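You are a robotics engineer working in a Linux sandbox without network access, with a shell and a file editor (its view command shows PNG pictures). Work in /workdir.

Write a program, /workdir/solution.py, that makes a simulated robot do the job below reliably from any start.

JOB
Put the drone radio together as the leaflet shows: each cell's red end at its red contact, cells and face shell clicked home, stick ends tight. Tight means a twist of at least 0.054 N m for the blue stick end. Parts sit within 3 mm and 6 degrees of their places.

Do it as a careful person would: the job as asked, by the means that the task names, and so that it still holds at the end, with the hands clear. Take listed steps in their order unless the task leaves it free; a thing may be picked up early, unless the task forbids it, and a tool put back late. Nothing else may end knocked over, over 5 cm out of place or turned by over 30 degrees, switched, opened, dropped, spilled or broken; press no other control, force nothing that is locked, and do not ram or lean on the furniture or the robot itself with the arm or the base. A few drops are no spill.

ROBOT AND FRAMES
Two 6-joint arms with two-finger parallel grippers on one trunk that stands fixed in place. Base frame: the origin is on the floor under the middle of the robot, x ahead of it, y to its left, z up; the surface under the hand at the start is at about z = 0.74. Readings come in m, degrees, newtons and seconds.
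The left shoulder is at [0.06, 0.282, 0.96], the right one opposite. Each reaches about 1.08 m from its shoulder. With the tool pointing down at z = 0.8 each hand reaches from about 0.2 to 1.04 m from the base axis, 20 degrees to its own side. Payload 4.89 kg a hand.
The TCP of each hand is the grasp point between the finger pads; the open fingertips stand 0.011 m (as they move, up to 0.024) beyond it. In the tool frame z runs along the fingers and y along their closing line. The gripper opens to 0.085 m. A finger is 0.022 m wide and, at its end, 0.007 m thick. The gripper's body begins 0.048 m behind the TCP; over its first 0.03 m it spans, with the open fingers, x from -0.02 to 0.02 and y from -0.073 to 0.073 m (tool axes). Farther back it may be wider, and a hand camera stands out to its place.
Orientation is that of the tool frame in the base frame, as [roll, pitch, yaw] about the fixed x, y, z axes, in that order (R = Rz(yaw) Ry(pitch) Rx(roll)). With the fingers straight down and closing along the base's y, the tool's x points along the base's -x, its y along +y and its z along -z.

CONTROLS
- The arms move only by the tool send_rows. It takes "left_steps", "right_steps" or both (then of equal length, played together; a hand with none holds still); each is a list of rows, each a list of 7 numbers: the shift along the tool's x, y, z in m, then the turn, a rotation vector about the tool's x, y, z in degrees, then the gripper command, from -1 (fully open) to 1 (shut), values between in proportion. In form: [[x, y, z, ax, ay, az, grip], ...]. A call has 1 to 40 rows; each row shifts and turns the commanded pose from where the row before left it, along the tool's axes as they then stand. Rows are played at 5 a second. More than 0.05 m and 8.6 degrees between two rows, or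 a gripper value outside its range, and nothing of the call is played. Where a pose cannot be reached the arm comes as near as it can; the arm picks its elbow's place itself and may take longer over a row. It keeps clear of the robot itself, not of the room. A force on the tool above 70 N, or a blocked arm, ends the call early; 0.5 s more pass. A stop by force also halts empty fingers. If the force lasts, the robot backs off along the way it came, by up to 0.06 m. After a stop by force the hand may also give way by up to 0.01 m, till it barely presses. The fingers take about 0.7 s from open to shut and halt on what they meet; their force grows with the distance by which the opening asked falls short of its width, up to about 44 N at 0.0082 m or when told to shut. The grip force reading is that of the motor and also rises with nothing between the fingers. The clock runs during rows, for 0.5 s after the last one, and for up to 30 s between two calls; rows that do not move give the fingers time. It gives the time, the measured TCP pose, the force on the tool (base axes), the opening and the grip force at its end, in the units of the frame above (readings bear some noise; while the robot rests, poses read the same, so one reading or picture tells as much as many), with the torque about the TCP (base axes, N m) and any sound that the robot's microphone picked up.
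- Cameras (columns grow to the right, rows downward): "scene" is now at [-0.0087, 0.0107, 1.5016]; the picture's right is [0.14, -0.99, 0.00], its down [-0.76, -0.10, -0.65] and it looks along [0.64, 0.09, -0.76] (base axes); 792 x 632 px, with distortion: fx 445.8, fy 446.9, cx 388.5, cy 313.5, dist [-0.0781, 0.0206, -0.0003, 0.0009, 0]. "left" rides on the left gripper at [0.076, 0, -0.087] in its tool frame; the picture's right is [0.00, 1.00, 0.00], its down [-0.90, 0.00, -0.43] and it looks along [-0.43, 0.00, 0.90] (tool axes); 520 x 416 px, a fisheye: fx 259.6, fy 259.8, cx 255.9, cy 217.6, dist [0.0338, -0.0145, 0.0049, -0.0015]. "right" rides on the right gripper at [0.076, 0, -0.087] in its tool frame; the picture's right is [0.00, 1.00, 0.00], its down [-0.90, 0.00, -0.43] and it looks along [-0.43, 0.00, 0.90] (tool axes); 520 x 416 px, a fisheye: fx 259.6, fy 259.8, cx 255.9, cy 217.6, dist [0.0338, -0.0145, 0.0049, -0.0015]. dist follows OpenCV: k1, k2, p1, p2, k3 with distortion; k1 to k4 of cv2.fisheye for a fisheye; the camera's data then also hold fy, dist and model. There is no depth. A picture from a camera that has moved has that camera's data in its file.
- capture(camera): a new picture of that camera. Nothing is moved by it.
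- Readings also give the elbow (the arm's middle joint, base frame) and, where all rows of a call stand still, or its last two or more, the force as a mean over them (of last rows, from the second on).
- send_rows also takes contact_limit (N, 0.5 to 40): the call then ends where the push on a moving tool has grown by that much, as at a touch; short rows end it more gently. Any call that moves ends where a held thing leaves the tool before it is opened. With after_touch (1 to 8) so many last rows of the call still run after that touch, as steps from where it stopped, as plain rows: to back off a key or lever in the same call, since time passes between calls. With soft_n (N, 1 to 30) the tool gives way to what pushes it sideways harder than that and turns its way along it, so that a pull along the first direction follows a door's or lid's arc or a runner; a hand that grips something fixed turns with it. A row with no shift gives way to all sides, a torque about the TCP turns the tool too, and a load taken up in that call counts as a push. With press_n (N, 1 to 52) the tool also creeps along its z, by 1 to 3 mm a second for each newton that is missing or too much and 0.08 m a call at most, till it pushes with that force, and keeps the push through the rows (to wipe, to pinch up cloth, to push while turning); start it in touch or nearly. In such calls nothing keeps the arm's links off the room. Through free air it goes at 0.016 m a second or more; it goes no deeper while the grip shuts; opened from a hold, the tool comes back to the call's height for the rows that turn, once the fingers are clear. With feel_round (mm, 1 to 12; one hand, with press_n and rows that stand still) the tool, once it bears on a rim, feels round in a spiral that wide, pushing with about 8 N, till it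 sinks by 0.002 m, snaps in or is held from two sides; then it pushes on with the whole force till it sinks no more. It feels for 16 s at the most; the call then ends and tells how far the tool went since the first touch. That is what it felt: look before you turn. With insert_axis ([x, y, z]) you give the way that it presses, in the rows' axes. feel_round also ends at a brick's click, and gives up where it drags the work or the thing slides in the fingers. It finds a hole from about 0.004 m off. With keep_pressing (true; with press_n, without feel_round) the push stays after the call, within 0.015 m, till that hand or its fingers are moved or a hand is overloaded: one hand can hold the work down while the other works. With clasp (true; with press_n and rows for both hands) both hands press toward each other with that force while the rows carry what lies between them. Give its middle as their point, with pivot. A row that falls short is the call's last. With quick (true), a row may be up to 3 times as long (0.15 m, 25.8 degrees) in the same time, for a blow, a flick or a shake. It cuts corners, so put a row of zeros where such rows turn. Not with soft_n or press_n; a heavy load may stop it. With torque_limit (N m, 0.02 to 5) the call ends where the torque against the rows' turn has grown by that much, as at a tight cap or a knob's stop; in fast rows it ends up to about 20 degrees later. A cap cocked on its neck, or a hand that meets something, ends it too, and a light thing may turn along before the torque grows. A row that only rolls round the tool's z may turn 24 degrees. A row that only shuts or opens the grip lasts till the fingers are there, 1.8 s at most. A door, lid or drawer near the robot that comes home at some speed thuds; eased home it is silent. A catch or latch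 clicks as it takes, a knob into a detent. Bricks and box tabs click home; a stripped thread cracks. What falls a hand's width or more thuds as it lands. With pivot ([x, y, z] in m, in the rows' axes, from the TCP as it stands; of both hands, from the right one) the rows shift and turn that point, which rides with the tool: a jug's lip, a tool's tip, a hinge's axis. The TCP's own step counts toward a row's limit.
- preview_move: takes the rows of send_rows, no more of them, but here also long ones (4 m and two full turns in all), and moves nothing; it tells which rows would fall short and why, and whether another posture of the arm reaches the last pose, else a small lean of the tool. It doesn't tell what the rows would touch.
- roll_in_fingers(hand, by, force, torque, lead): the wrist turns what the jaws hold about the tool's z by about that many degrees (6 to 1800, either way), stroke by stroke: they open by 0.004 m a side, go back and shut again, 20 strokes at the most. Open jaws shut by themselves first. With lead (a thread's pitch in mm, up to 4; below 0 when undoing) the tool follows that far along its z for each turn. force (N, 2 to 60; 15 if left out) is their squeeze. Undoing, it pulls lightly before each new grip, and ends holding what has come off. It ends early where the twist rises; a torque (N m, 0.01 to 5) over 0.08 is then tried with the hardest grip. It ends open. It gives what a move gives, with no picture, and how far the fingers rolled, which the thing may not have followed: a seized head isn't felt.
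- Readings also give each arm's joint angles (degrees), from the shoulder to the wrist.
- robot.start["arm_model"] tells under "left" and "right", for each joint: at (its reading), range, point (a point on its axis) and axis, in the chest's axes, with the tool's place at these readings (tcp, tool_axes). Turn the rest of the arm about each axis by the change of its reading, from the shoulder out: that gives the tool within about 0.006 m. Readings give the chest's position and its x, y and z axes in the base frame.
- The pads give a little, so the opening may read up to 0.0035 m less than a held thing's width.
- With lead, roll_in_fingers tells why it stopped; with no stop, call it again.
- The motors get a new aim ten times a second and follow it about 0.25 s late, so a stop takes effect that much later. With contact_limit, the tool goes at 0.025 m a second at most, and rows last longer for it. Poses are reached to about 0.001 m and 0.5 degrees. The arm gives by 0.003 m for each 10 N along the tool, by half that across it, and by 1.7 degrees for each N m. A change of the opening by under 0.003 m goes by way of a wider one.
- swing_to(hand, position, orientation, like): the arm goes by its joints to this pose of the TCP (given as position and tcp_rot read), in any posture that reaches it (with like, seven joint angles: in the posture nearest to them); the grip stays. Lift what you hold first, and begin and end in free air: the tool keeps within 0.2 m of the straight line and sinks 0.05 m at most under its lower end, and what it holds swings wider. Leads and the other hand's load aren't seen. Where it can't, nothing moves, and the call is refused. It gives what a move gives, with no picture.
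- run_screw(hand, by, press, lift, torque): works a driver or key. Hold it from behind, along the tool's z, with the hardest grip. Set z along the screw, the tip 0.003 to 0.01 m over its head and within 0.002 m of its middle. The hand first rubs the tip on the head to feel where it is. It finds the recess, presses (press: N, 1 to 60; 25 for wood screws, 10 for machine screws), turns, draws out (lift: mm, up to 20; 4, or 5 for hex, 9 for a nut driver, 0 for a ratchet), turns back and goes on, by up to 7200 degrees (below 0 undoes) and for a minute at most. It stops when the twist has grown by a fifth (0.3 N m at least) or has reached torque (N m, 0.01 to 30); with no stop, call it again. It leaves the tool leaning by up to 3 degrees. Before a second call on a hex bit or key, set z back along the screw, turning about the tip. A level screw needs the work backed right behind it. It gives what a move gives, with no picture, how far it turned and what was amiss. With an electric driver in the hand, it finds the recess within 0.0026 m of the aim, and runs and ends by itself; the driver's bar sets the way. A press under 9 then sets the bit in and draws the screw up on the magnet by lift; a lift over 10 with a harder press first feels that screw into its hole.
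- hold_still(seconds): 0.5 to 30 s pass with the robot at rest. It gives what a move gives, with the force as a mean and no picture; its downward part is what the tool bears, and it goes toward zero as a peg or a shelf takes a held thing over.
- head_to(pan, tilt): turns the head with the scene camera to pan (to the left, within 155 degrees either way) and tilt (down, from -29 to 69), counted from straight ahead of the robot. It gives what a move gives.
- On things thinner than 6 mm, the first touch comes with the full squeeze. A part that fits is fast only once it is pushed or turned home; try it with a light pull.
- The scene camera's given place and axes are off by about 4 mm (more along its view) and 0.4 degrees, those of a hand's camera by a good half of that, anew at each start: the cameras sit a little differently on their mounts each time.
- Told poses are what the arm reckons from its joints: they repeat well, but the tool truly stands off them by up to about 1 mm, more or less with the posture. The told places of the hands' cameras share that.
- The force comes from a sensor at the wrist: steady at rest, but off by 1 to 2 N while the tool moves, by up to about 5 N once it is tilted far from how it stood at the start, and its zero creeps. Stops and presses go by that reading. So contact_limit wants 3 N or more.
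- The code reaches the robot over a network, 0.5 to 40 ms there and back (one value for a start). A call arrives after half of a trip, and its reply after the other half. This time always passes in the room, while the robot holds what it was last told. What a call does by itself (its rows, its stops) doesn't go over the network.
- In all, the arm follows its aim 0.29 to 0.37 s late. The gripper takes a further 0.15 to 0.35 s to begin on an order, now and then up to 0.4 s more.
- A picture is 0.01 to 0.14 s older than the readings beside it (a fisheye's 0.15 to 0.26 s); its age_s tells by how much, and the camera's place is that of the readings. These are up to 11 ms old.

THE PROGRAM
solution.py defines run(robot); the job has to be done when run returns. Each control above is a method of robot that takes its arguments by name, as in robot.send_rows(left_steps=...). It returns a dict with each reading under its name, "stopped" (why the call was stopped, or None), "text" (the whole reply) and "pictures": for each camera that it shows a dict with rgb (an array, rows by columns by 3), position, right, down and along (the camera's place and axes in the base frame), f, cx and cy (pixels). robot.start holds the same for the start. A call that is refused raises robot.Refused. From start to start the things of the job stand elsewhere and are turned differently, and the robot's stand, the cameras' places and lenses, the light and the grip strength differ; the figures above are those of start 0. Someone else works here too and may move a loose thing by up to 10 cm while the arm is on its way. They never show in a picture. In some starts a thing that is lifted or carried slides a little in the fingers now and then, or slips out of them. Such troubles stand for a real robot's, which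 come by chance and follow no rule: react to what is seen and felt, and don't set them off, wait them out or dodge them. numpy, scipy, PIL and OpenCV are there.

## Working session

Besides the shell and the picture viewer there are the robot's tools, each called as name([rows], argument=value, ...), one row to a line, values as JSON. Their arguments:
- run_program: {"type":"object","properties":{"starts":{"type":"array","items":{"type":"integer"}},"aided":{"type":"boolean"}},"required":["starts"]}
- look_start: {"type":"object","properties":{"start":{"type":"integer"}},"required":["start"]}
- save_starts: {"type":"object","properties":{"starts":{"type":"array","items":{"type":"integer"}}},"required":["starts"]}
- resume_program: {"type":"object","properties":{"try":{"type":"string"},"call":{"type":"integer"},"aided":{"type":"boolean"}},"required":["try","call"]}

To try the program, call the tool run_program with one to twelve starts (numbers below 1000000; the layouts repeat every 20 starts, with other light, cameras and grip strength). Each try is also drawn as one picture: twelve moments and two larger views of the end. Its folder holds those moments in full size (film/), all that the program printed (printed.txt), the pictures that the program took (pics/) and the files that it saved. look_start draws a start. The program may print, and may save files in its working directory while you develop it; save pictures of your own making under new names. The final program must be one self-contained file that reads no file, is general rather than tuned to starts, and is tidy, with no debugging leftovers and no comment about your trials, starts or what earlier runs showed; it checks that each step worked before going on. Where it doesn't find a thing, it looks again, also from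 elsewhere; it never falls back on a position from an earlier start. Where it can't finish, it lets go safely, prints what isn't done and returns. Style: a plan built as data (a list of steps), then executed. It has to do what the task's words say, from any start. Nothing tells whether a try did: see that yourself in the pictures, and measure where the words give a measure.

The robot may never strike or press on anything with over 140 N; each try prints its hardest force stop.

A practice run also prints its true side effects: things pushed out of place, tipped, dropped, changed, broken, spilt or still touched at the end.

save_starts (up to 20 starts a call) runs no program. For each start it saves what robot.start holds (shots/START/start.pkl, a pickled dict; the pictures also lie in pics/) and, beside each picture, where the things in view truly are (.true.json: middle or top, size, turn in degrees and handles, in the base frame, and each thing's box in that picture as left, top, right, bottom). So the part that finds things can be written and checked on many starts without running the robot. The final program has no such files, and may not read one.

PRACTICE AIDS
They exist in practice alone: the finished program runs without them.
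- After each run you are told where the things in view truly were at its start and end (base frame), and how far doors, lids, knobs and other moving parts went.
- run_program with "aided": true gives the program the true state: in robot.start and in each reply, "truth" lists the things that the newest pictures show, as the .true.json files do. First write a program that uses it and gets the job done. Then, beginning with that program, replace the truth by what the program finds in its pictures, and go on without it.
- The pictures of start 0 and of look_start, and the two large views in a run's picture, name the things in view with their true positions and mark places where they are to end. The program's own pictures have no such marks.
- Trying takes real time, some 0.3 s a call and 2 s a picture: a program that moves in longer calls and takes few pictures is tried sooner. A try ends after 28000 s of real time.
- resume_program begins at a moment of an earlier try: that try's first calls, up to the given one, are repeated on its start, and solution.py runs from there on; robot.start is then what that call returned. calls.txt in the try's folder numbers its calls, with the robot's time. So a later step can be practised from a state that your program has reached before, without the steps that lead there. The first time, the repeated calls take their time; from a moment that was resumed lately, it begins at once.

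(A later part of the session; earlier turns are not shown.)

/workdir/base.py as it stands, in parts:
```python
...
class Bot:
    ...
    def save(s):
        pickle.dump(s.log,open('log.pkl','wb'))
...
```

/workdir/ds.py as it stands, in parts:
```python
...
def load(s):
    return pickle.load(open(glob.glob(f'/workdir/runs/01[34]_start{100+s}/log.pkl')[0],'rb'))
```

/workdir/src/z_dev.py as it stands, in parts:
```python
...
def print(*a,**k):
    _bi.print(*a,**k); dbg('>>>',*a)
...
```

```bash
cd /workdir && cat src/c_vision.py src/d_kinds.py
```

```text
# ---------------------------------------------------------------------------------------------
# Pictures
# ---------------------------------------------------------------------------------------------

WOOD = np.array([172, 147, 115], np.float32)
WORK_AREA = ((0.30, -0.36), (0.93, 0.52))


def camera_pose(picture):
    axes = np.column_stack([picture['right'], picture['down'], picture['along']])
    return frame(picture['position'], Rotation.from_matrix(axes).as_matrix())


@dataclass
class Camera:
    """What is learnt about a camera: the table's hue in it and how it truly sits on its mount."""
    hue: np.ndarray = None
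    correction: np.ndarray = field(default_factory=lambda: np.zeros(6))


class View:
    """A picture, balanced on the wood of the table. Blinds are bodies that block the sight."""

    def __init__(self, picture, camera, blinds=()):
        self.camera, self.blinds = camera, list(blinds)
        self.told = camera_pose(picture)
        self.fisheye = picture['model'] == 'fisheye'
        self.focal = np.array([picture['f'], picture['fy']])
        self.centre = np.array([picture['cx'], picture['cy']])
        self.dist = picture['dist']
        self.image = self._balanced(picture['rgb'].astype(np.float32))

    @property
    def pose(self):
        return nudged(self.told, self.camera.correction, self.told[:3, :3])

    def _balanced(self, rgb):
        smooth = cv2.blur(rgb, (3, 3)) + 1
        if self.camera.hue is None:
            (x0, y0), (x1, y1) = WORK_AREA
            grid = np.mgrid[x0:x1:0.01, y0:y1 - 0.2:0.01, TABLE:TABLE + 1].reshape(3, -1).T
            hues = -np.diff(np.log(self.sample(smooth, self.project(grid)) + 1e-3), axis=-1)
            hues = hues[(hues[:, 1] > 0.16) & (hues[:, 0] > 0) & (hues[:, 0] < 0.32)]
            near = np.linalg.norm(hues[:, None] - hues[::10], axis=-1) < 0.04
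            self.camera.hue = np.median(hues[near[:, near.sum(0).argmax()]], axis=0)
        hues = -np.diff(np.log(smooth), axis=-1)
        wood = (np.linalg.norm(hues - self.camera.hue, axis=-1) < 0.07) & (smooth[..., 1] > 50)
        level = np.median(smooth[wood, 1]) if wood.mean() > 0.02 else WOOD[1]
        tint = np.exp([self.camera.hue[0], 0, -self.camera.hue[1]])
        return (rgb * WOOD / (level * tint)).astype(np.float32)

    def project(self, points, pose=None):
        local = apply(inverse(self.pose if pose is None else pose), points)
        k = self.dist
        if self.fisheye:
            radius = np.hypot(local[..., 0], local[..., 1]) + 1e-12
            theta = np.arctan2(radius, local[..., 2])
            scale = theta * np.polyval([k[3], k[2], k[1], k[0], 1], theta ** 2) / radius
            return local[..., :2] * scale[..., None] * self.focal + self.centre
        x, y = np.moveaxis(local[..., :2] / np.maximum(local[..., 2:], 1e-3), -1, 0)
        square = x * x + y * y
        scale = np.polyval([k[4], k[1], k[0], 1], square)
        bent = [x * scale + 2 * k[2] * x * y + k[3] * (square + 2 * x * x),
                y * scale + 2 * k[3] * x * y + k[2] * (square + 2 * y * y)]
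        return np.stack(bent, -1) * self.focal + self.centre

    @staticmethod
    def sample(image, pixels):
        """The image at an array of pixel positions."""
        flat = pixels.reshape(-1, 2).astype(np.float32)
        padded = np.resize(flat, (len(flat) // 256 + 1, 256, 2))
        values = cv2.remap(image, padded, None, cv2.INTER_LINEAR).reshape(-1, 3)
        return values[:len(flat)].reshape(pixels.shape[:-1] + (3,))

    def sees(self, points):
        """Which of the points are in the picture and not behind a blind."""
        pose, pixels = self.pose, self.project(points)
        rays = unit(points - pose[:3, 3])
        inside = np.all((pixels > 3) & (pixels < np.array(self.image.shape[1::-1]) - 4), axis=-1)
        inside &= rays @ pose[:3, 2] > np.cos(np.radians(59))
        depth = cast(self.blinds, pose[:3, 3], rays[inside])[0]
        inside[inside] = depth > np.linalg.norm(points[inside] - pose[:3, 3], axis=-1)
        return inside

    def shades(self, points):
        """For each of the SHADES, how surely the picture shows it at each point."""
        red, green, blue = np.moveaxis(self.sample(self.image, self.project(points)) + 5, -1, 0)
        light = (red + green + blue) / 3
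        warmth, greenness = (red - blue) / light, (green - np.maximum(red, blue)) / green
        plain = ramp(np.abs(warmth), 0.3, 0.15) * ramp(greenness, 0.2, 0.1)
        return {RED: ramp((red - np.maximum(green, blue)) / red, 0.3, 0.5) * ramp(red, 50, 80),
                GREEN: ramp(greenness, 0.08, 0.22),
                BLUE: ramp((blue - red) / blue, 0.25, 0.5) * ramp(green / red, 0.9, 1.2),
                BLACK: ramp(light, 95, 70) * np.maximum(plain, ramp(light, 55, 40)),
                WHITE: ramp(light, 90, 125) * plain}


# ---------------------------------------------------------------------------------------------
# Finding parts
# ---------------------------------------------------------------------------------------------

def grid_about(centre, counts, step, z):
    """A level grid of points that reaches so many steps from a centre along x and along y."""
    x, y = np.meshgrid(*[c + np.arange(-n, n + 1) * step for c, n in zip(centre, counts)],
                       indexing='ij')
    return np.stack([x, y, np.full_like(x, z)], -1)


def resting(model, rotation, xy, floor=TABLE):
    """The pose of a model whose middle is over xy and whose lowest point is on the floor."""
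    halves = np.abs(rotation[2]) * model.halves
    reach = np.where(model.round, np.hypot(halves[:, 0], halves[:, 1]) + halves[:, 2], halves.sum(1))
    middle = rotation @ model.middle
    lowest = np.min(model.centres @ rotation[2] - reach)
    return frame([xy[0] - middle[0], xy[1] - middle[1], floor - lowest], rotation)


def shades_of(bodies, eye, grid):
    """The shades in which the bodies cover a grid of points, seen from the eye."""
    return SHADE_OF[cast(bodies, eye, unit(grid.reshape(-1, 3) - eye))[1]].reshape(grid.shape[:2])


def likeness(kind, pose, eye, grid, maps):
    """For each shift of a pose, how much more of each shade is where it belongs than elsewhere."""
    shade = shades_of([Body(kind.model, pose)], eye, grid)
    region = cv2.dilate((shade != NONE).astype(np.uint8), np.ones((7, 7), np.uint8)) > 0
    scores = []
    for wanted, seen in maps.items():
        inside, outside = shade == wanted, region & (shade != wanted) & (shade != STEEL)
        weight = inside / max(inside.sum(), 4) - outside / outside.sum()
        scores.append(cv2.matchTemplate(seen, weight.astype(np.float32), cv2.TM_CCORR))
    return np.mean(scores, axis=0)


def spot(kind, view, area, attitudes, known=(), floor=TABLE):
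    """Rough poses, as (score, pose), at which a picture shows a kind of part within an area.

    The area is searched tile by tile, since a part looks different from each direction.
    """
    eye, step, z = view.pose[:3, 3], kind.grain, floor + kind.level
    low, size = np.array(area[0]), np.subtract(area[1], area[0])
    tiles = np.ceil(size / (kind.tile * (eye[2] - z))).astype(int)
    search = np.ceil(size / tiles / 2 / step).astype(int)
    margin = np.full(2, int((kind.model.radius + 8 * MM) / step))
    spots = []
    for tile in np.ndindex(*tiles):
        centre = low + (np.array(tile) + 0.5) * size / tiles
        grid = grid_about(centre, margin + search, step, z)
        maps = view.shades(grid)
        if min(maps[shade].sum() for shade in kind.shades) < 4:
            continue
        seen = view.sees(grid.reshape(-1, 3)).reshape(grid.shape[:2])
        explained = shades_of(known, eye, grid)
        maps = {s: (maps[s] * (seen & (explained != s))).astype(np.float32) for s in kind.shades}
        if min(shade_map.sum() for shade_map in maps.values()) < 4:
            continue
        grid = grid_about(centre, margin, step, z)
        poses = [resting(kind.model, attitude, centre, floor) for attitude in attitudes]
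        scores = np.array([likeness(kind, pose, eye, grid, maps) for pose in poses])
        best = scores.max(0)
        peaks = (best >= cv2.dilate(best, np.ones((7, 7), np.uint8))) & (best > 0.2)
        for i, j in np.argwhere(peaks):
            shift = np.array([i - search[0], j - search[1], 0]) * step
            spots.append((best[i, j], shifted(poses[scores[:, i, j].argmax()], shift)))
    return distinct(kind, spots)


def middle_of(kind, pose):
    return apply(pose, kind.model.middle)


def distinct(kind, rated):
    """The best of each cluster of (score, pose) pairs, best first."""
    kept = []
    for score, pose in sorted(rated, key=lambda pair: -pair[0]):
        gaps = [np.linalg.norm(middle_of(kind, pose) - middle_of(kind, p)) for _, p in kept]
        if min(gaps, default=1) > 1.6 * kind.model.half.min():
            kept.append((score, pose))
    return kept


# ---------------------------------------------------------------------------------------------
# Measuring poses
# ---------------------------------------------------------------------------------------------

Edges = namedtuple('Edges', 'points normals found weights')
Fit = namedtuple('Fit', 'pose quality support')


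def trace(view, bodies, others, reach):
    """Finds the bodies' visible edges in a picture, up to reach pixels from where they belong."""
    eye = view.pose[:3, 3]
    points, tangents = [], []
    for model, pose in bodies:
        local_points, local_tangents = model.outline(apply(inverse(pose), eye))
        points.append(apply(pose, local_points))
        tangents.append(local_tangents @ pose[:3, :3].T)
    points, tangents = np.concatenate(points), np.concatenate(tangents)
    sight = points - eye
    distance = np.linalg.norm(sight, axis=1)
    across = unit(np.cross(sight, tangents)) * (distance / view.focal[0])[:, None]
    offsets = np.array([-1.8, -0.3, 0.3, 1.8])
    probes = points + offsets[:, None, None] * across
    depth, finish, owner = (values.reshape(4, -1) for values in cast(
        list(bodies) + list(others), eye, unit(probes.reshape(-1, 3) - eye)))
    lead, second = np.minimum(finish[1], finish[2]), np.maximum(finish[1], finish[2])
    usable = (SHADE_OF[lead] != SHADE_OF[second]) & EDGE_MIX[lead].any(axis=1)
    usable &= (finish[0] == finish[1]) & (finish[2] == finish[3])
    usable &= np.minimum(depth[1], depth[2]) > distance - 1.5 * MM
    usable &= np.any((owner[1:3] >= 0) & (owner[1:3] < len(bodies)), axis=0)
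    usable &= np.abs(np.sum(unit(sight) * tangents, axis=1)) < 0.95
    for side in (-3, 3):
        usable[usable] = view.sees((points + side * across)[usable])
    if not usable.any():
        return Edges(np.zeros((0, 3)), np.zeros((0, 2)), np.zeros((0, 2)), np.zeros(0))
    across *= np.where(finish[2] == lead, 1, -1)[:, None]
    points, tangents, across, lead = points[usable], tangents[usable], across[usable], lead[usable]

    pixels = view.project(points)
    along = unit(view.project(points + 0.2 * MM * tangents) - pixels)
    normals = along[:, ::-1] * [1, -1]
    normals *= np.sign(np.sum((view.project(points + across) - pixels) * normals, 1))[:, None]
    steps = np.arange(-reach - 1.5, reach + 1.6, 0.5)
    spots = (pixels[:, None, None] + steps[:, None, None] * normals[:, None, None]
             + np.array([-1, 0, 1])[:, None] * along[:, None, None])
    profile = np.einsum('nsc,nc->ns', view.sample(view.image, spots).mean(2), EDGE_MIX[lead])
    slope = (profile[:, 4:] + profile[:, 3:-1] - profile[:, 1:-3] - profile[:, :-4]) / 3
    steps = steps[2:-2]
    before, here, after = slope[:, :-2], slope[:, 1:-1], slope[:, 2:]
    merit = here * ((here >= before) & (here > after)) * np.exp(-0.5 * (steps[1:-1] / reach) ** 2)
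    pick = np.arange(len(merit)), merit.argmax(1)
    bend = np.maximum(2 * here[pick] - before[pick] - after[pick], 1e-6)
    offset = steps[1:-1][pick[1]] + np.clip(0.25 * (after[pick] - before[pick]) / bend, -0.5, 0.5)
    return Edges(points, normals, pixels + offset[:, None] * normals, ramp(merit[pick], 3, 12))


def misses(view, edges, motion=np.eye(4), camera=None):
    """Pixels by which the model's edges, moved by a motion, miss those that were found."""
    return np.sum((view.project(apply(motion, edges.points), camera) - edges.found) * edges.normals, 1)


def fit(parts, pose, views, freedom, others=(), axes=np.eye(3), calibrate=None,
        reaches=(7, 7, 5, 4, 3, 2, 2, 2)):
    """Refines the pose of rigidly joined parts until their edges lie on those in the views.

    freedom gives the doubt in the first guess: three shifts (mm) and three turns (degrees) in
    the given axes. With calibrate, the mount of that camera is refined along with the pose.
    """
    doubt = np.r_[np.array(freedom[:3]) * MM, np.radians(freedom[3:])]
    state = np.zeros(6)
    if calibrate:
        doubt = np.r_[doubt, [3 * MM, 3 * MM, 6 * MM], [np.radians(0.4)] * 3]
        state = np.r_[state, calibrate.correction]
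    guess = pose
    for reach in reaches:
        bodies = [Body(model, pose @ place) for model, place in parts]
        traced = [(view, trace(view, bodies, others, reach)) for view in views]

        def errors(trial):
            motion = nudged(guess, trial[:6], axes) @ inverse(pose)
            return np.concatenate([
                misses(view, edges, motion,
                       nudged(view.told, trial[6:], view.told[:3, :3]) if calibrate else None)
                for view, edges in traced])

        strength = np.concatenate([edges.weights for _, edges in traced])
        if len(strength) < 8:
            return Fit(guess, 0.0, 0)
        error = errors(state)
        jacobian = np.column_stack([(errors(state + 1e-5 * e) - error) / 1e-5
                                    for e in np.eye(len(state))])
        change = np.zeros(len(state))
        for _ in range(5):
            weight = strength / (1 + ((error + jacobian @ change) / (0.25 * reach)) ** 2)
            normal = jacobian.T @ (weight[:, None] * jacobian) + np.diag(doubt ** -2)
            change = -np.linalg.solve(normal, jacobian.T @ (weight * error) + state / doubt ** 2)
        state = state + change
        pose = nudged(guess, state[:6], axes)
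        if calibrate:
            calibrate.correction = state[6:]
    agreement = strength * (np.abs(error + jacobian @ change) < 1)
    return Fit(pose, agreement.mean(), agreement.sum())


# ---------------------------------------------------------------------------------------------
# The kinds of part
# ---------------------------------------------------------------------------------------------

@dataclass(eq=False)
class Kind:
    """A kind of part: how it looks, how it lies and how it is taken."""
    name: str
    model: Model
    shades: tuple           # the shades that tell it from other things
    grain: float            # resolution of the search for it
    tile: float             # width of that search's tiles, over the camera's height
    level: float            # height of its telling features when it rests
    attitudes: list         # the ways in which it normally rests
    freedom: tuple          # doubt in a pose found by that search, see fit()
    spins: tuple = (0,)     # turns about its z that leave it the same
    width: float = 0.0      # between the fingers
    pinch: float = 0.0      # the place on its z that is pinched ...
    depth: float = 0.0      # ... and how far the fingertips reach beyond that


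def headings(step, span=360, lean=0):
    return [turn('yz', (lean, heading)) for heading in np.arange(0, span, step)]


BACK = Kind('back shell', BACK_SHELL, (BLACK, GREEN), 4 * MM, 3, 7 * MM, headings(10),
            (10, 10, 0.02, 0.02, 0.02, 6))
FACE = Kind('face shell', FACE_SHELL, (WHITE, BLACK), 3 * MM, 3, 20 * MM, headings(10),
            (10, 10, 0.02, 0.02, 0.02, 6), width=12 * MM, pinch=28 * MM, depth=6 * MM)
CELLS = Kind('cell', CELL, (GREEN, RED), 2 * MM, 0.5, 9 * MM, headings(15, lean=90),
             (8, 8, 8, 10, 10, 10), width=18 * MM, pinch=0, depth=7 * MM)
GIMBALS = Kind('gimbal', GIMBAL, (BLACK, WHITE), 1.5 * MM, 0.3, 26 * MM, headings(15, 90),
               (8, 8, 0.02, 0.02, 0.02, 10), spins=(0, 90, 180, 270),
               width=40 * MM, pinch=16 * MM, depth=5.5 * MM)
ENDS = Kind('stick end', STICK_END, (BLUE,), 1.5 * MM, 0.3, 10 * MM, headings(360),
            (8, 8, 5, 0.02, 0.02, 0.02), spins=tuple(range(0, 360, 15)),
            width=14 * MM, pinch=11 * MM, depth=7 * MM)
```

```bash
cd /workdir && cat src/e_hand.py src/z_dev.py
```

```text
# ---------------------------------------------------------------------------------------------
# Hands
# ---------------------------------------------------------------------------------------------

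CAMERA_MOUNT = frame((0.0756, 0, -0.0872), turn('zy', (90, -25.46)))
SHOULDERS = {'left': (0.06, 0.282, 0.96), 'right': (0.06, -0.282, 0.96)}
OPEN = 0.085
REACH = 0.87
WRIST_RANGE = 168


class Setback(Exception):
    """An attempt at a step went wrong; another may be made."""


class Slipped(Setback):
    """The held part has left the fingers."""


def tool_rotation(heading, lean=np.zeros(3)):
    """Fingers down and camera looking along a heading, then leaned by a rotation vector."""
    return Rotation.from_rotvec(lean, degrees=True).as_matrix() @ turn('xyz', (180, 0, 180 + heading))


def lean_of(tool):
    return unit(np.cross(-UP, tool[:3, 2])) * angle_between(-UP, tool[:3, 2])


def heading_of(tool):
    return bearing(Rotation.from_rotvec(-lean_of(tool), degrees=True).apply(-tool[:3, 0]))


class Hand:
    """One arm with its gripper and camera. aim is the commanded pose of the tool."""

    def __init__(self, robot, side):
        self.robot, self.side = robot, side
        self.shoulder = frame(SHOULDERS[side])
        self.camera = Camera()
        self.calibrated = False
        self.grip = -1.0
        self.held = None
        self.sounds = ''
        self._read(robot.start)
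        self.aim = self.pose

    def _read(self, reply):
        side = self.side
        self.pose = frame(reply[side + '_position'], turn('xyz', reply[side + '_tcp_rot']))
        self.gap = reply[side + '_finger_gap']
        self.force = np.array(reply.get(side + '_mean force') or reply[side + '_contact_force'])
        self.torque = np.array(reply[side + '_ft_torque'])
        self.stopped = reply.get('stopped')
        self.sounds += ' '.join(line for line in reply.get('text', '').splitlines()
                                if line.startswith('heard'))

    def call(self, control, resync=False, **arguments):
        reply = getattr(self.robot, control)(**arguments)
        self._read(reply)
        if resync or self.stopped:
            self.aim = self.pose
        if self.held and ('left the tool' in (self.stopped or '') or self.gap < 5 * MM):
            self.held = None
            raise Slipped('it slipped out of the fingers')
        return reply

    def send(self, rows, **options):
        """Plays rows of shifts and turns. Tells whether they all ran."""
        for first in range(0, len(rows), 40):
            steps = [[*map(float, row), self.grip] for row in rows[first:first + 40]]
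            self.call('send_rows', resync='press_n' in options,
                      **{self.side + '_steps': steps}, **options)
            if self.stopped:
                return False
        return True

    def twist(self, tool):
        """The wrist's turn from the middle of its range at a pose of the tool."""
        return wrap(heading_of(tool) - bearing(tool[:3, 3] - self.shoulder[:3, 3]))

    def rows_to(self, goal, step):
        """Rows along a straight line, with the wrist turning the way that its range allows."""
        start = self.aim
        first, last = (bearing(pose[:3, 3] - self.shoulder[:3, 3]) + self.twist(pose)
                       for pose in (start, goal))
        shift, lean = goal[:3, 3] - start[:3, 3], lean_of(goal) - lean_of(start)
        count = int(max(np.linalg.norm(shift) / step, (abs(last - first) + np.linalg.norm(lean)) / 8)) + 1
        rows = []
        for part in np.arange(1, count + 1) / count:
            rotation = tool_rotation(first + part * (last - first), lean_of(start) + part * lean)
            change = inverse(self.aim) @ frame(start[:3, 3] + part * shift, rotation)
            spin = Rotation.from_matrix(change[:3, :3]).as_rotvec(degrees=True)
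            row = np.r_[np.round(change[:3, 3], 4), np.round(spin, 2)]
            self.aim = self.aim @ frame(row[:3], Rotation.from_rotvec(row[3:], degrees=True).as_matrix())
            rows.append(row)
        return rows

    def move(self, *goals, step=0.03):
        """Moves through free air, from goal to goal, and comes to rest."""
        rows = [row for goal in goals for row in self.rows_to(goal, step)]
        if not self.send(rows + [np.zeros(6)]):
            raise Setback(f'the {self.side} arm was stopped: {self.stopped}')
        if np.linalg.norm(self.pose[:3, 3] - goals[-1][:3, 3]) > 6 * MM:
            self.aim = self.pose
            raise Setback(f'the {self.side} arm fell short')

    def feel(self, goal, limit, step=2 * MM):
        """Moves slowly until the push has grown by a limit. Tells whether it got there freely."""
        return self.send(self.rows_to(goal, step) + [np.zeros(6)] * 2, contact_limit=limit)

    def travel(self, goal, height, step=0.04):
        """Goes up, over and down to a goal, crossing with the TCP at no less than a height."""
        if apart(self.aim, goal) < 0.06 and abs(self.twist(goal) - self.twist(self.aim)) < 30:
            height = 0
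        height = max(height, goal[2, 3])
        self.move(at_height(self.aim, max(height, self.aim[2, 3])), at_height(goal, height), goal,
                  step=step)

    def open(self, gap):
        self.held = None
        self.grip = float(np.clip(1 - 2 * gap / OPEN, -1, 1))
        self.send([np.zeros(6)])

    def shut(self):
        self.open(0)

    def look(self):
        """A picture. Its camera's place also tells best where the tool has come to."""
        picture = self.robot.capture(camera=self.side)['pictures'][self.side]
        self.aim = self.pose = camera_pose(picture) @ inverse(CAMERA_MOUNT)
        return View(picture, self.camera, [Body(gripper_model(self.gap), self.pose)])




# ---- development wrapper (not part of the final program) ----
import pickle as _pk, time as _tm, traceback as _tb, sys as _sys, builtins as _bi
def _ps(T):
    return f"{np.round(T[:3,3]*1000,1).tolist()} {np.round(Rotation.from_matrix(T[:3,:3]).as_euler('zyx',degrees=True),1).tolist() if abs(T[2,2])>0.9 else np.round(T[:3,2],3).tolist()}"
class _Rec:
    def __init__(s,robot,out):
        s.r=robot; s.start=robot.start; s.Refused=robot.Refused; s.log=[]; s.out=out
    def __getattr__(s,name):
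        def f(**k):
            r=getattr(s.r,name)(**k)
            q={a:b for a,b in r.items()}
            if 'pictures' in q: q['pictures']={c:{**p,'rgb':cv2.imencode('.png',p['rgb'])[1].tobytes()} for c,p in q['pictures'].items()}
            s.log.append((name,k,q)); n=len(s.log)
            fr=_sys._getframe(1); st=[]
            while fr is not None and len(st)<4:
                if fr.f_code.co_name not in('call','send','wrapped','<listcomp>'): st.append(fr.f_code.co_name)
                fr=fr.f_back
            who='<'.join(st[:3])
            if name=='capture':
                tr=[f"{t['name'][-6:]}{np.round(np.array(t['centre'])*1000).astype(int).tolist()}y{t['yaw']:.0f}t{t['tilt']}" for t in r.get('truth') or [] if any(w in t['name'] for w in('shell','lithium','gimbal','stick end'))]
                _bi.print(f"#{n} capture {k['camera']} {who}",file=s.out,flush=True)
                if tr: _bi.print('   T',' '.join(tr).replace(', ',','),file=s.out,flush=True)
            else:
                h=k.get('hand') or ('left' if 'left_steps' in k else 'right' if 'right_steps' in k else getattr(_sys._getframe(1).f_locals.get('self'),'side','left'))
                known=('time','left_','right_','chest','head pan','left joints allow','right joints allow')
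                ex=' | '.join(l for l in r['text'].split('\n') if not l.startswith(known)).replace("the force on the tool changed by as much as was asked; the commanded pose now lies on the row's line, as far along as the tool got",'TOUCH')
                op={a:(len(b) if a.endswith('steps') else b) for a,b in k.items()}
                if h+'_position' in r:
                    _bi.print(f"#{n} t{r['time']:.0f} {who} {name if name!='send_rows' else ''}{list(op.values())} {h[0]} p{np.round(np.array(r[h+'_position'])*1000,1).tolist()} r{r[h+'_tcp_rot']} F{r.get(h+'_mean force') or r[h+'_contact_force']} Tz{r[h+'_ft_torque'][2]} g{r[h+'_finger_gap']*1000:.1f}/{r[h+'_grasp_force']:.0f} {ex}".replace(', ',','),file=s.out,flush=True)
                else: _bi.print(f"#{n} {name} {ex}",file=s.out,flush=True)
            return r
        return f
_run=run
_out=None
def dbg(*a): _bi.print('  ',*a,file=_out,flush=True)
def print(*a,**k):
    _bi.print(*a,**k); dbg('>>>',*a)
_fit=fit
def fit(parts,pose,views,*a,**k):
    f=_fit(parts,pose,views,*a,**k); fr=_sys._getframe(1)
    names=[]
    while fr is not None: names.append(fr.f_code.co_name); fr=fr.f_back
    if 'survey' not in names and 'find_loose' not in names:
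        nm={id(BACK_SHELL):'back',id(FACE_SHELL):'face',id(CELL):'cell',id(GIMBAL):'gimbal',id(STICK_END):'end'}.get(id(parts[0][0]),'?')
        dbg('fit',names[0],nm,len(views),_ps(f.pose),'d',np.round((f.pose[:3,3]-pose[:3,3])*1000,1).tolist(),'%.1fdeg'%np.degrees(Rotation.from_matrix(pose[:3,:3].T@f.pose[:3,:3]).magnitude()),'q%.2f n%.0f'%f[1:3])
    return f
def run(robot):
    global _out
    _out=open('out.txt','w'); rec=_Rec(robot,_out); t=_tm.time()
    try: (globals().get('experiment') or _run)(rec)
    except Exception:
        _tb.print_exc(file=_out); _bi.print('CRASH',_tb.format_exc()[-300:])
    finally:
        dbg('real time',round(_tm.time()-t),'cpu',round(_tm.process_time()))
        st=dict(robot.start); st.pop('pictures',None)
        _pk.dump((st,rec.log),open('log.pkl','wb'))
```

```bash
cd /workdir && cat dv.py ds.py shape.py t_search.py cal0.py && ls runs shots && cat start0/pics/000_scene.true.json 2>/dev/null | head -c 3000; ls start0/pics
```

```text
from lib import *
import pickle
from vz import show,gam
np.set_printoptions(precision=2,suppress=True,linewidth=200)
NOM=frame((0.0756,0,-0.0872),Rotation.from_matrix(np.column_stack([[0,1,0],[-0.9028,0,-0.430],[-0.430,0,0.9028]])).as_matrix())
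def mkview(l,cam):
    p=l['pic']; bl=[]
    if l['cam']!='scene':
        bl=[Body(gripper_model(l['state'][l['cam']+'_finger_gap']),camera_pose(p)@inverse(NOM))]
    return View(p,cam,bl)
def draw(view,bodies,others=(),k=4,half=None,reach=2,g=0.7):
    e=trace(view,bodies,others,reach); uv=view.project(e.points)
    c=np.round(view.project(apply(bodies[0].pose,bodies[0].model.middle))).astype(int)
    h=half or int(np.abs(uv-c).max()+6)
    im=np.clip(view.image,0,255).astype(np.uint8); im=cv2.copyMakeBorder(im,h,h,h,h,0)[c[1]:c[1]+2*h,c[0]:c[0]+2*h]
    im=gam(cv2.resize(im,None,fx=k,fy=k,interpolation=cv2.INTER_CUBIC),g)
    m=misses(view,e)
    for p,w,d in zip(uv,e.weights,m):
        q=np.round((p-c+h+0.5)*k-0.5).astype(int); cv2.circle(im,tuple(map(int,q)),1,(255,255,0) if w>0.5 and abs(d)<0.5 else (255,0,255) if w>0.5 else (0,255,255),-1)
    return im
def ps(T):
    return f"{np.round(T[:3,3]*1000,2)} {np.round(Rotation.from_matrix(T[:3,:3]).as_euler('xyz',degrees=True),2)}"
import pickle,glob
def load(s):
    return pickle.load(open(glob.glob(f'/workdir/runs/01[34]_start{100+s}/log.pkl')[0],'rb'))
from dv import *
from ds import load
I=np.eye(4)
def truthpose(l,name,near=None):
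    near=l['state'][l['cam']+'_position'] if near is None else near
    t=min([t for t in l['truth'] if t['name']==name],key=lambda t:np.hypot(*(np.array(t['centre'][:2])-near[:2])))
    R=turn('z',t['yaw']); c=np.array(t['centre'])
    if name=='radio back shell': return frame([*(c-R@[0,0.0105,0])[:2],TABLE],R)
    if name=='lithium cell':
        tl=t['tilt'] if t['tilt']<45 else abs(t['tilt']-90)
        return frame(c,R@turn('y',90))
    return frame([c[0],c[1],t['foot_top_z'][0]],R)
def shape(model,items,label=''):
    rows={}
    for v,T in items:
        e=trace(v,[Body(model,T)],(),2)
        if not len(e.points): continue
        m=misses(v,e); P=apply(inverse(T),e.points)
        d=np.array([np.abs(Model([s]).distance(P))+(0 if s.traced else 1) if s.traced else np.ones(len(P)) for s in model.solids])
        top=np.array([np.minimum(np.abs(P[:,2]-s.centre[2]-s.half[2]),np.abs(P[:,2]-s.centre[2]+s.half[2])+1e-6) for s in model.solids])
        own=(d*100+np.minimum(top,1e-3)).argmin(0)
        G=np.column_stack([(misses(v,e,frame(T[:3,k]*1e-5))-m)/1e-5*MM for k in range(3)])
        for k in set(own):
            s=model.solids[k]; i=(own==k)&(e.weights>0.5)&(np.abs(m)<1.5); q=(P[i]-s.centre)/s.half; g=G[i]
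            if s.round: hx=g[:,0]*q[:,0]+g[:,1]*q[:,1]; hy=0*hx
            else: hx=g[:,0]*q[:,0]; hy=g[:,1]*q[:,1]
            J=np.column_stack([g[:,0],g[:,1],hx,hy,g[:,2]*(q[:,2]<-0.99),g[:,2]*(q[:,2]>0.99)])
            rows.setdefault(k,[]).append(np.c_[J,m[i]])
    print(label)
    for k in sorted(rows):
        A=np.concatenate(rows[k]); J,m=A[:,:-1],A[:,-1]; w=np.ones(len(m))
        for _ in range(5):
            x=-np.linalg.solve(J.T@(w[:,None]*J)+np.eye(6)*1,J.T@(w*m)); w=1/(1+((m+J@x)/0.3)**2)
        s=model.solids[k]; cur=np.r_[s.centre[:2],s.half[:2],s.centre[2]-s.half[2],s.centre[2]+s.half[2]]/MM
        print(k,FINISHES[s.finish],len(m),cur,'->',x,'rms %.2f %.2f'%(np.median(np.abs(m)),np.median(np.abs(m+J@x))))
def calibrated(s):
    L=load(s); cam=Camera(); mkview(L[3],cam)
    B=[l for l in L if l['tag']=='radio back shell']; V=[mkview(l,cam) for l in B]
    f=fit([(BACK_SHELL,I)],truthpose(B[0],'radio back shell'),V,(10,10,0.02,0.02,0.02,5),calibrate=cam,reaches=(9,9,7,5,4,3,2,2,2))
    return L,cam,V,f
if __name__=='__main__':
    back=[];face=[];gim=[];cell=[];end=[]
    for s in range(20):
        L,cam,V,f=calibrated(s); back+=[(v,f.pose) for v in V]
        T=truthpose([l for l in L if l['tag']=='radio back shell'][0],'radio back shell')
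        print(s,ps(inverse(T)@f.pose),round(f.quality,2),cam.correction[:3]*1000,np.degrees(cam.correction[3:]))
        for name,model,out,fr in (('radio face shell',FACE_SHELL,face,(10,10,.02,.02,.02,5)),('stick gimbal',GIMBAL,gim,(10,10,.02,.02,.02,5)),('blue stick end',STICK_END,end,(10,10,.02,.02,.02,.01)),('lithium cell',CELL,cell,(10,10,5,10,10,10))):
            B=[l for l in L if l['tag']==name]
            for a,b in zip(B[::2],B[1::2]):
                V=[mkview(a,cam),mkview(b,cam)]; g=fit([(model,I)],truthpose(a,name),V,fr)
                if g.quality>0.6: out+=[(v,g.pose) for v in V]
    for m,it,n in ((BACK_SHELL,back,'back'),(FACE_SHELL,face,'face'),(GIMBAL,gim,'gimbal'),(CELL,cell,'cell'),(STICK_END,end,'end')): shape(m,it,n+str(len(it)))
from dv import *
from ds import load
import sys,time
from multiprocessing import Pool
NAMES={'radio back shell':BACK,'radio face shell':FACE,'lithium cell':CELLS,'stick gimbal':GIMBALS,'blue stick end':ENDS}
I=np.eye(4)
def one(s):
    cv2.setNumThreads(1)
    L=load(s); cams={c:Camera() for c in('left','right','scene')}; mkview(L[3],cams['left'])
    T={}
    for l in L:
        for t in l['truth']: T[(t['name'],round(t['centre'][0],2),round(t['centre'][1],2))]=t
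    out=[]
    for vi in (1,0,3):
        v=mkview(L[vi],cams[L[vi]['cam']])
        for nm,k in NAMES.items():
            t0=time.time(); S=spot(k,v,WORK_AREA,k.attitudes); dt=time.time()-t0
            tr=np.array([t['centre'] for kk,t in T.items() if kk[0]==nm])
            for sc,p in S[:6]:
                d=np.hypot(*(tr[:,:2]-middle_of(k,p)[:2]).T).min()
                f=fit([(k.model,I)],p,[v],k.freedom,reaches=(4,3,2,2))
                d2=np.hypot(*(tr[:,:2]-middle_of(k,f.pose)[:2]).T).min()
                out.append((s,vi,k.name,sc,d,f.quality,f.support,d2,*middle_of(k,p)[:2],dt))
    return out
if __name__=='__main__':
    with Pool(2) as P: R=sum(P.map(one,range(20)),[])
    pickle.dump(R,open('/tmp/search.pkl','wb'))
    for vi in (1,0,3):
        for k in NAMES.values():
            r=[x for x in R if x[1]==vi and x[2]==k.name]; tp=[x for x in r if x[4]<0.022]; fp=[x for x in r if x[4]>=0.022]
            print(vi,k.name,len(tp),'t%.1f'%np.mean([x[-1] for x in r]),'tp',np.percentile([x[3] for x in tp],[0,10,50]),'q',np.percentile([x[5] for x in tp],[0,10,50]),'err',np.percentile([x[7]*1000 for x in tp],[50,100]),'| fp',len(fp),[(x[0],round(float(x[3]),2),round(float(x[5]),2)) for x in sorted(fp,key=lambda x:-x[3])[:3]])
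from dv import *
import time
L=pickle.load(open('runs/003_start0/log.pkl','rb')); cam=Camera()
V=[mkview(l,cam) for l in L[:28]]
I=np.eye(4)
runs:
002_start0
003_start0
004_start0
005_start0
006_start0
007_start20
008_start20
009_start20
010_start20
011_start20
012_start40
013_start100
013_start101
013_start102
013_start103
013_start104
013_start105
013_start106
013_start107
013_start108
013_start109
014_start110
014_start111
014_start112
014_start113
014_start114
014_start115
014_start116
014_start117
014_start118
014_start119

shots:
0
1
10
11
12
13
14
15
16
17
18
19
2
3
4
5
6
7
8
9
000_left.json
000_left.png
000_right.json
000_right.png
000_scene.json
000_scene.png
```

View /workdir/start0/pics/000_scene.png

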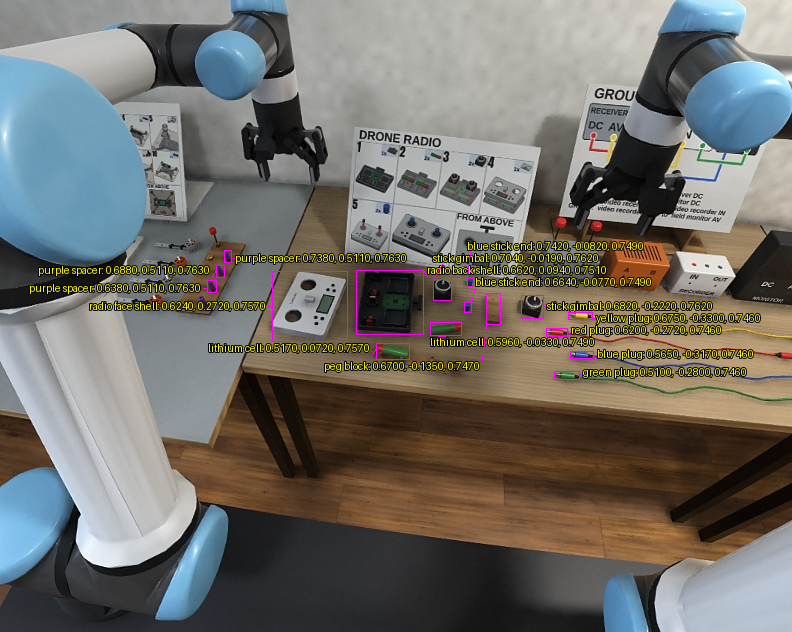

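```bash
cd /workdir && cat > /tmp/lay.py <<'E'
import sys; sys.path.insert(0,'/workdir')
from ds import load
import numpy as np
for s in range(20):
    L=load(s); T={}
    for l in L:
        for t in l['truth']: T[(t['name'],round(t['centre'][0],2),round(t['centre'][1],2))]=t
    if s==0:
        for t in T.values():
            if 'shell' in t['name'] or 'rest' in t['name'] or 'peg' in t['name'] or 'leaflet' in t['name']: print(t)
        print(sorted({k[0] for k in T}))
    ab={'radio back shell':'B','radio face shell':'F','lithium cell':'c','stick gimbal':'g','blue stick end':'e','peg block':'P'}
    print(s,' '.join(f"{ab[t['name']]}({t['centre'][0]:.2f},{t['centre'][1]:.2f}{','+str(int(t['yaw'])) if ab[t['name']] in 'BF' else ''})" for k,t in sorted(T.items()) if t['name'] in ab))
E
python3 /tmp/lay.py; cat runs/012_start40/calls.txt | head -5; ls runs/012_start40
```

```text
{'name': 'radio back shell', 'centre': [0.662, 0.094, 0.751], 'size': [0.17, 0.139, 0.022], 'yaw': -177.0, 'tilt': 0, 'foot_top_z': [0.74, 0.762]}
{'name': 'radio face shell', 'centre': [0.624, 0.272, 0.757], 'size': [0.17, 0.118, 0.034], 'yaw': -5.0, 'tilt': 0, 'foot_top_z': [0.74, 0.774]}
{'name': 'peg block', 'centre': [0.67, -0.135, 0.747], 'size': [0.028, 0.08, 0.015], 'yaw': -90.0, 'tilt': 0, 'foot_top_z': [0.74, 0.755]}
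{'name': 'cell rest', 'centre': [0.509, 0.021, 0.749], 'size': [0.18, 0.028, 0.017], 'yaw': -98.0, 'tilt': 0, 'foot_top_z': [0.74, 0.757]}
{'name': 'radio leaflet', 'centre': [0.882, 0.013, 0.873], 'size': [0.42, 0.193, 0.265], 'yaw': -95.0, 'tilt': 0, 'foot_top_z': [0.74, 1.005]}
{'name': 'peg board', 'centre': [0.688, 0.535, 0.747], 'size': [0.084, 0.24, 0.014], 'yaw': -90.0, 'tilt': 0, 'foot_top_z': [0.74, 0.754]}
['blue plug', 'blue stick end', 'brass thumb nut', 'cell rest', 'green plug', 'lithium cell', 'orange motor arm', 'peg block', 'peg board', 'purple spacer', 'radio back shell', 'radio face shell', 'radio leaflet', 'red plug', 'stick gimbal', 'wiring chart', 'yellow plug']
0 e(0.66,-0.08) e(0.74,-0.08) c(0.52,0.07) c(0.60,-0.03) P(0.67,-0.14) B(0.66,0.09,-177) F(0.62,0.27,-5) g(0.68,-0.22) g(0.70,-0.02)
1 e(0.69,-0.10) e(0.73,0.16) c(0.42,0.19) c(0.43,0.07) P(0.62,-0.09) B(0.62,0.10,-93) F(0.59,0.36,148) g(0.45,-0.01) g(0.58,-0.03)
2 e(0.61,-0.21) e(0.78,-0.14) c(0.48,-0.01) c(0.49,0.24) P(0.62,-0.09) B(0.67,0.10,-104) F(0.63,0.30,-2) g(0.52,-0.17) g(0.54,-0.02)
3 e(0.67,-0.14) e(0.73,-0.12) c(0.51,-0.03) c(0.53,0.24) P(0.67,-0.18) B(0.70,0.04,-65) F(0.72,0.28,-73) g(0.56,-0.15) g(0.86,-0.21)
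4 e(0.54,-0.07) e(0.71,-0.01) c(0.51,0.12) c(0.52,0.40) P(0.67,-0.04) B(0.72,0.15,-67) F(0.67,0.38,-118) g(0.59,0.03) g(0.73,-0.14)
5 e(0.59,-0.15) e(0.67,-0.12) c(0.41,0.26) c(0.47,-0.06) P(0.55,-0.15) B(0.62,0.06,-117) F(0.58,0.36,101) g(0.48,-0.16) g(0.69,-0.18)
6 e(0.62,-0.14) e(0.65,-0.06) c(0.55,-0.01) c(0.56,0.20) P(0.72,-0.14) B(0.73,0.09,8) F(0.75,0.37,76) g(0.55,-0.09) g(0.76,-0.03)
7 e(0.54,-0.04) e(0.54,0.05) c(0.41,0.07) c(0.42,0.29) P(0.57,-0.09) B(0.58,0.17,-94) F(0.60,0.42,79) g(0.42,-0.16) g(0.42,-0.01)
8 e(0.58,-0.09) e(0.64,-0.06) c(0.46,-0.04) c(0.46,0.09) P(0.57,-0.14) B(0.61,0.10,-85) F(0.54,0.37,-122) g(0.51,-0.20) g(0.61,-0.20)
9 e(0.63,0.01) e(0.67,-0.08) c(0.45,0.22) c(0.47,-0.00) P(0.62,-0.04) B(0.62,0.13,-101) F(0.60,0.40,123) g(0.62,-0.14) g(0.72,-0.02)
10 e(0.51,-0.12) e(0.66,-0.24) c(0.44,-0.01) c(0.54,0.07) P(0.62,-0.14) B(0.67,0.07,-90) F(0.53,0.28,-151) g(0.43,0.10) g(0.68,-0.08)
11 e(0.72,-0.01) e(0.79,-0.03) c(0.54,0.29) c(0.58,0.18) P(0.67,-0.09) B(0.72,0.12,8) F(0.71,0.36,115) g(0.57,-0.14) g(0.69,-0.16)
12 e(0.59,-0.05) e(0.73,-0.01) c(0.54,0.12) c(0.55,0.36) P(0.67,-0.04) B(0.69,0.12,72) F(0.71,0.43,42) g(0.52,-0.01) g(0.77,-0.07)
13 e(0.62,-0.12) e(0.78,0.03) c(0.50,0.20) c(0.52,0.06) P(0.67,-0.04) B(0.67,0.18,-80) F(0.65,0.36,-3) g(0.51,-0.02) g(0.67,0.03)
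14 e(0.46,-0.05) e(0.66,-0.01) c(0.37,0.10) c(0.47,0.24) P(0.57,-0.04) B(0.59,0.15,-90) F(0.60,0.36,-96) g(0.43,0.02) g(0.47,0.36)
15 e(0.54,-0.12) e(0.64,-0.08) c(0.39,-0.01) c(0.42,0.11) P(0.66,-0.10) B(0.58,0.05,-96) F(0.55,0.32,-59) g(0.45,-0.12) g(0.47,-0.19)
16 e(0.69,-0.18) e(0.73,-0.05) c(0.46,0.16) c(0.55,-0.00) P(0.62,-0.09) B(0.67,0.15,104) F(0.64,0.40,-65) g(0.46,-0.05) g(0.65,-0.00)
17 e(0.61,-0.01) e(0.70,-0.02) c(0.46,0.28) c(0.47,0.06) P(0.62,-0.09) B(0.63,0.14,-135) F(0.61,0.34,4) g(0.53,-0.14) g(0.75,-0.11)
18 e(0.67,-0.09) e(0.73,-0.18) c(0.58,0.21) c(0.62,-0.02) P(0.72,-0.14) B(0.75,0.07,-91) F(0.68,0.28,-8) g(0.60,-0.12) g(0.83,-0.10)
19 e(0.41,-0.10) e(0.71,-0.14) c(0.45,0.30) c(0.47,0.19) P(0.57,-0.09) B(0.62,0.12,-83) F(0.60,0.33,-90) g(0.43,0.01) g(0.54,-0.15)
1 2.1 s send_rows
2 2.1 s capture
3 2.2 s capture
4 3.7 s send_rows
5 7.0 s send_rows
calls.txt
film
film.png
log.pkl
out.txt
pics
printed.txt
solution.py
```

```bash
cd /workdir && cat > /tmp/m.py <<'E'
import sys; sys.path.insert(0,'/workdir')
from dv import *
from ds import load
from PIL import Image
L=load(3)
ims=[l['pic']['rgb'] for l in L[2:5]]+[L[0]['pic']['rgb']]
Image.fromarray(np.vstack([np.hstack(ims[:2]),np.hstack(ims[2:])])).save('v/m1.png')
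for l in L[:5]: print(l['cam'],l['state']['left_position'],l['state']['right_position'])
E
python3 /tmp/m.py
```

```text
right [0.6591, 0.2472, 1.0806] [0.5595, -0.2002, 0.9999]
scene [0.3501, 0.5197, 1.0801] [0.3502, -0.5198, 1.0799]
left [0.5402, 0.3195, 0.9699] [0.3501, -0.5199, 1.0799]
left [0.5396, 0.0794, 0.9703] [0.35, -0.5199, 1.0799]
left [0.5403, -0.1503, 0.9704] [0.3499, -0.5208, 1.0802]
```

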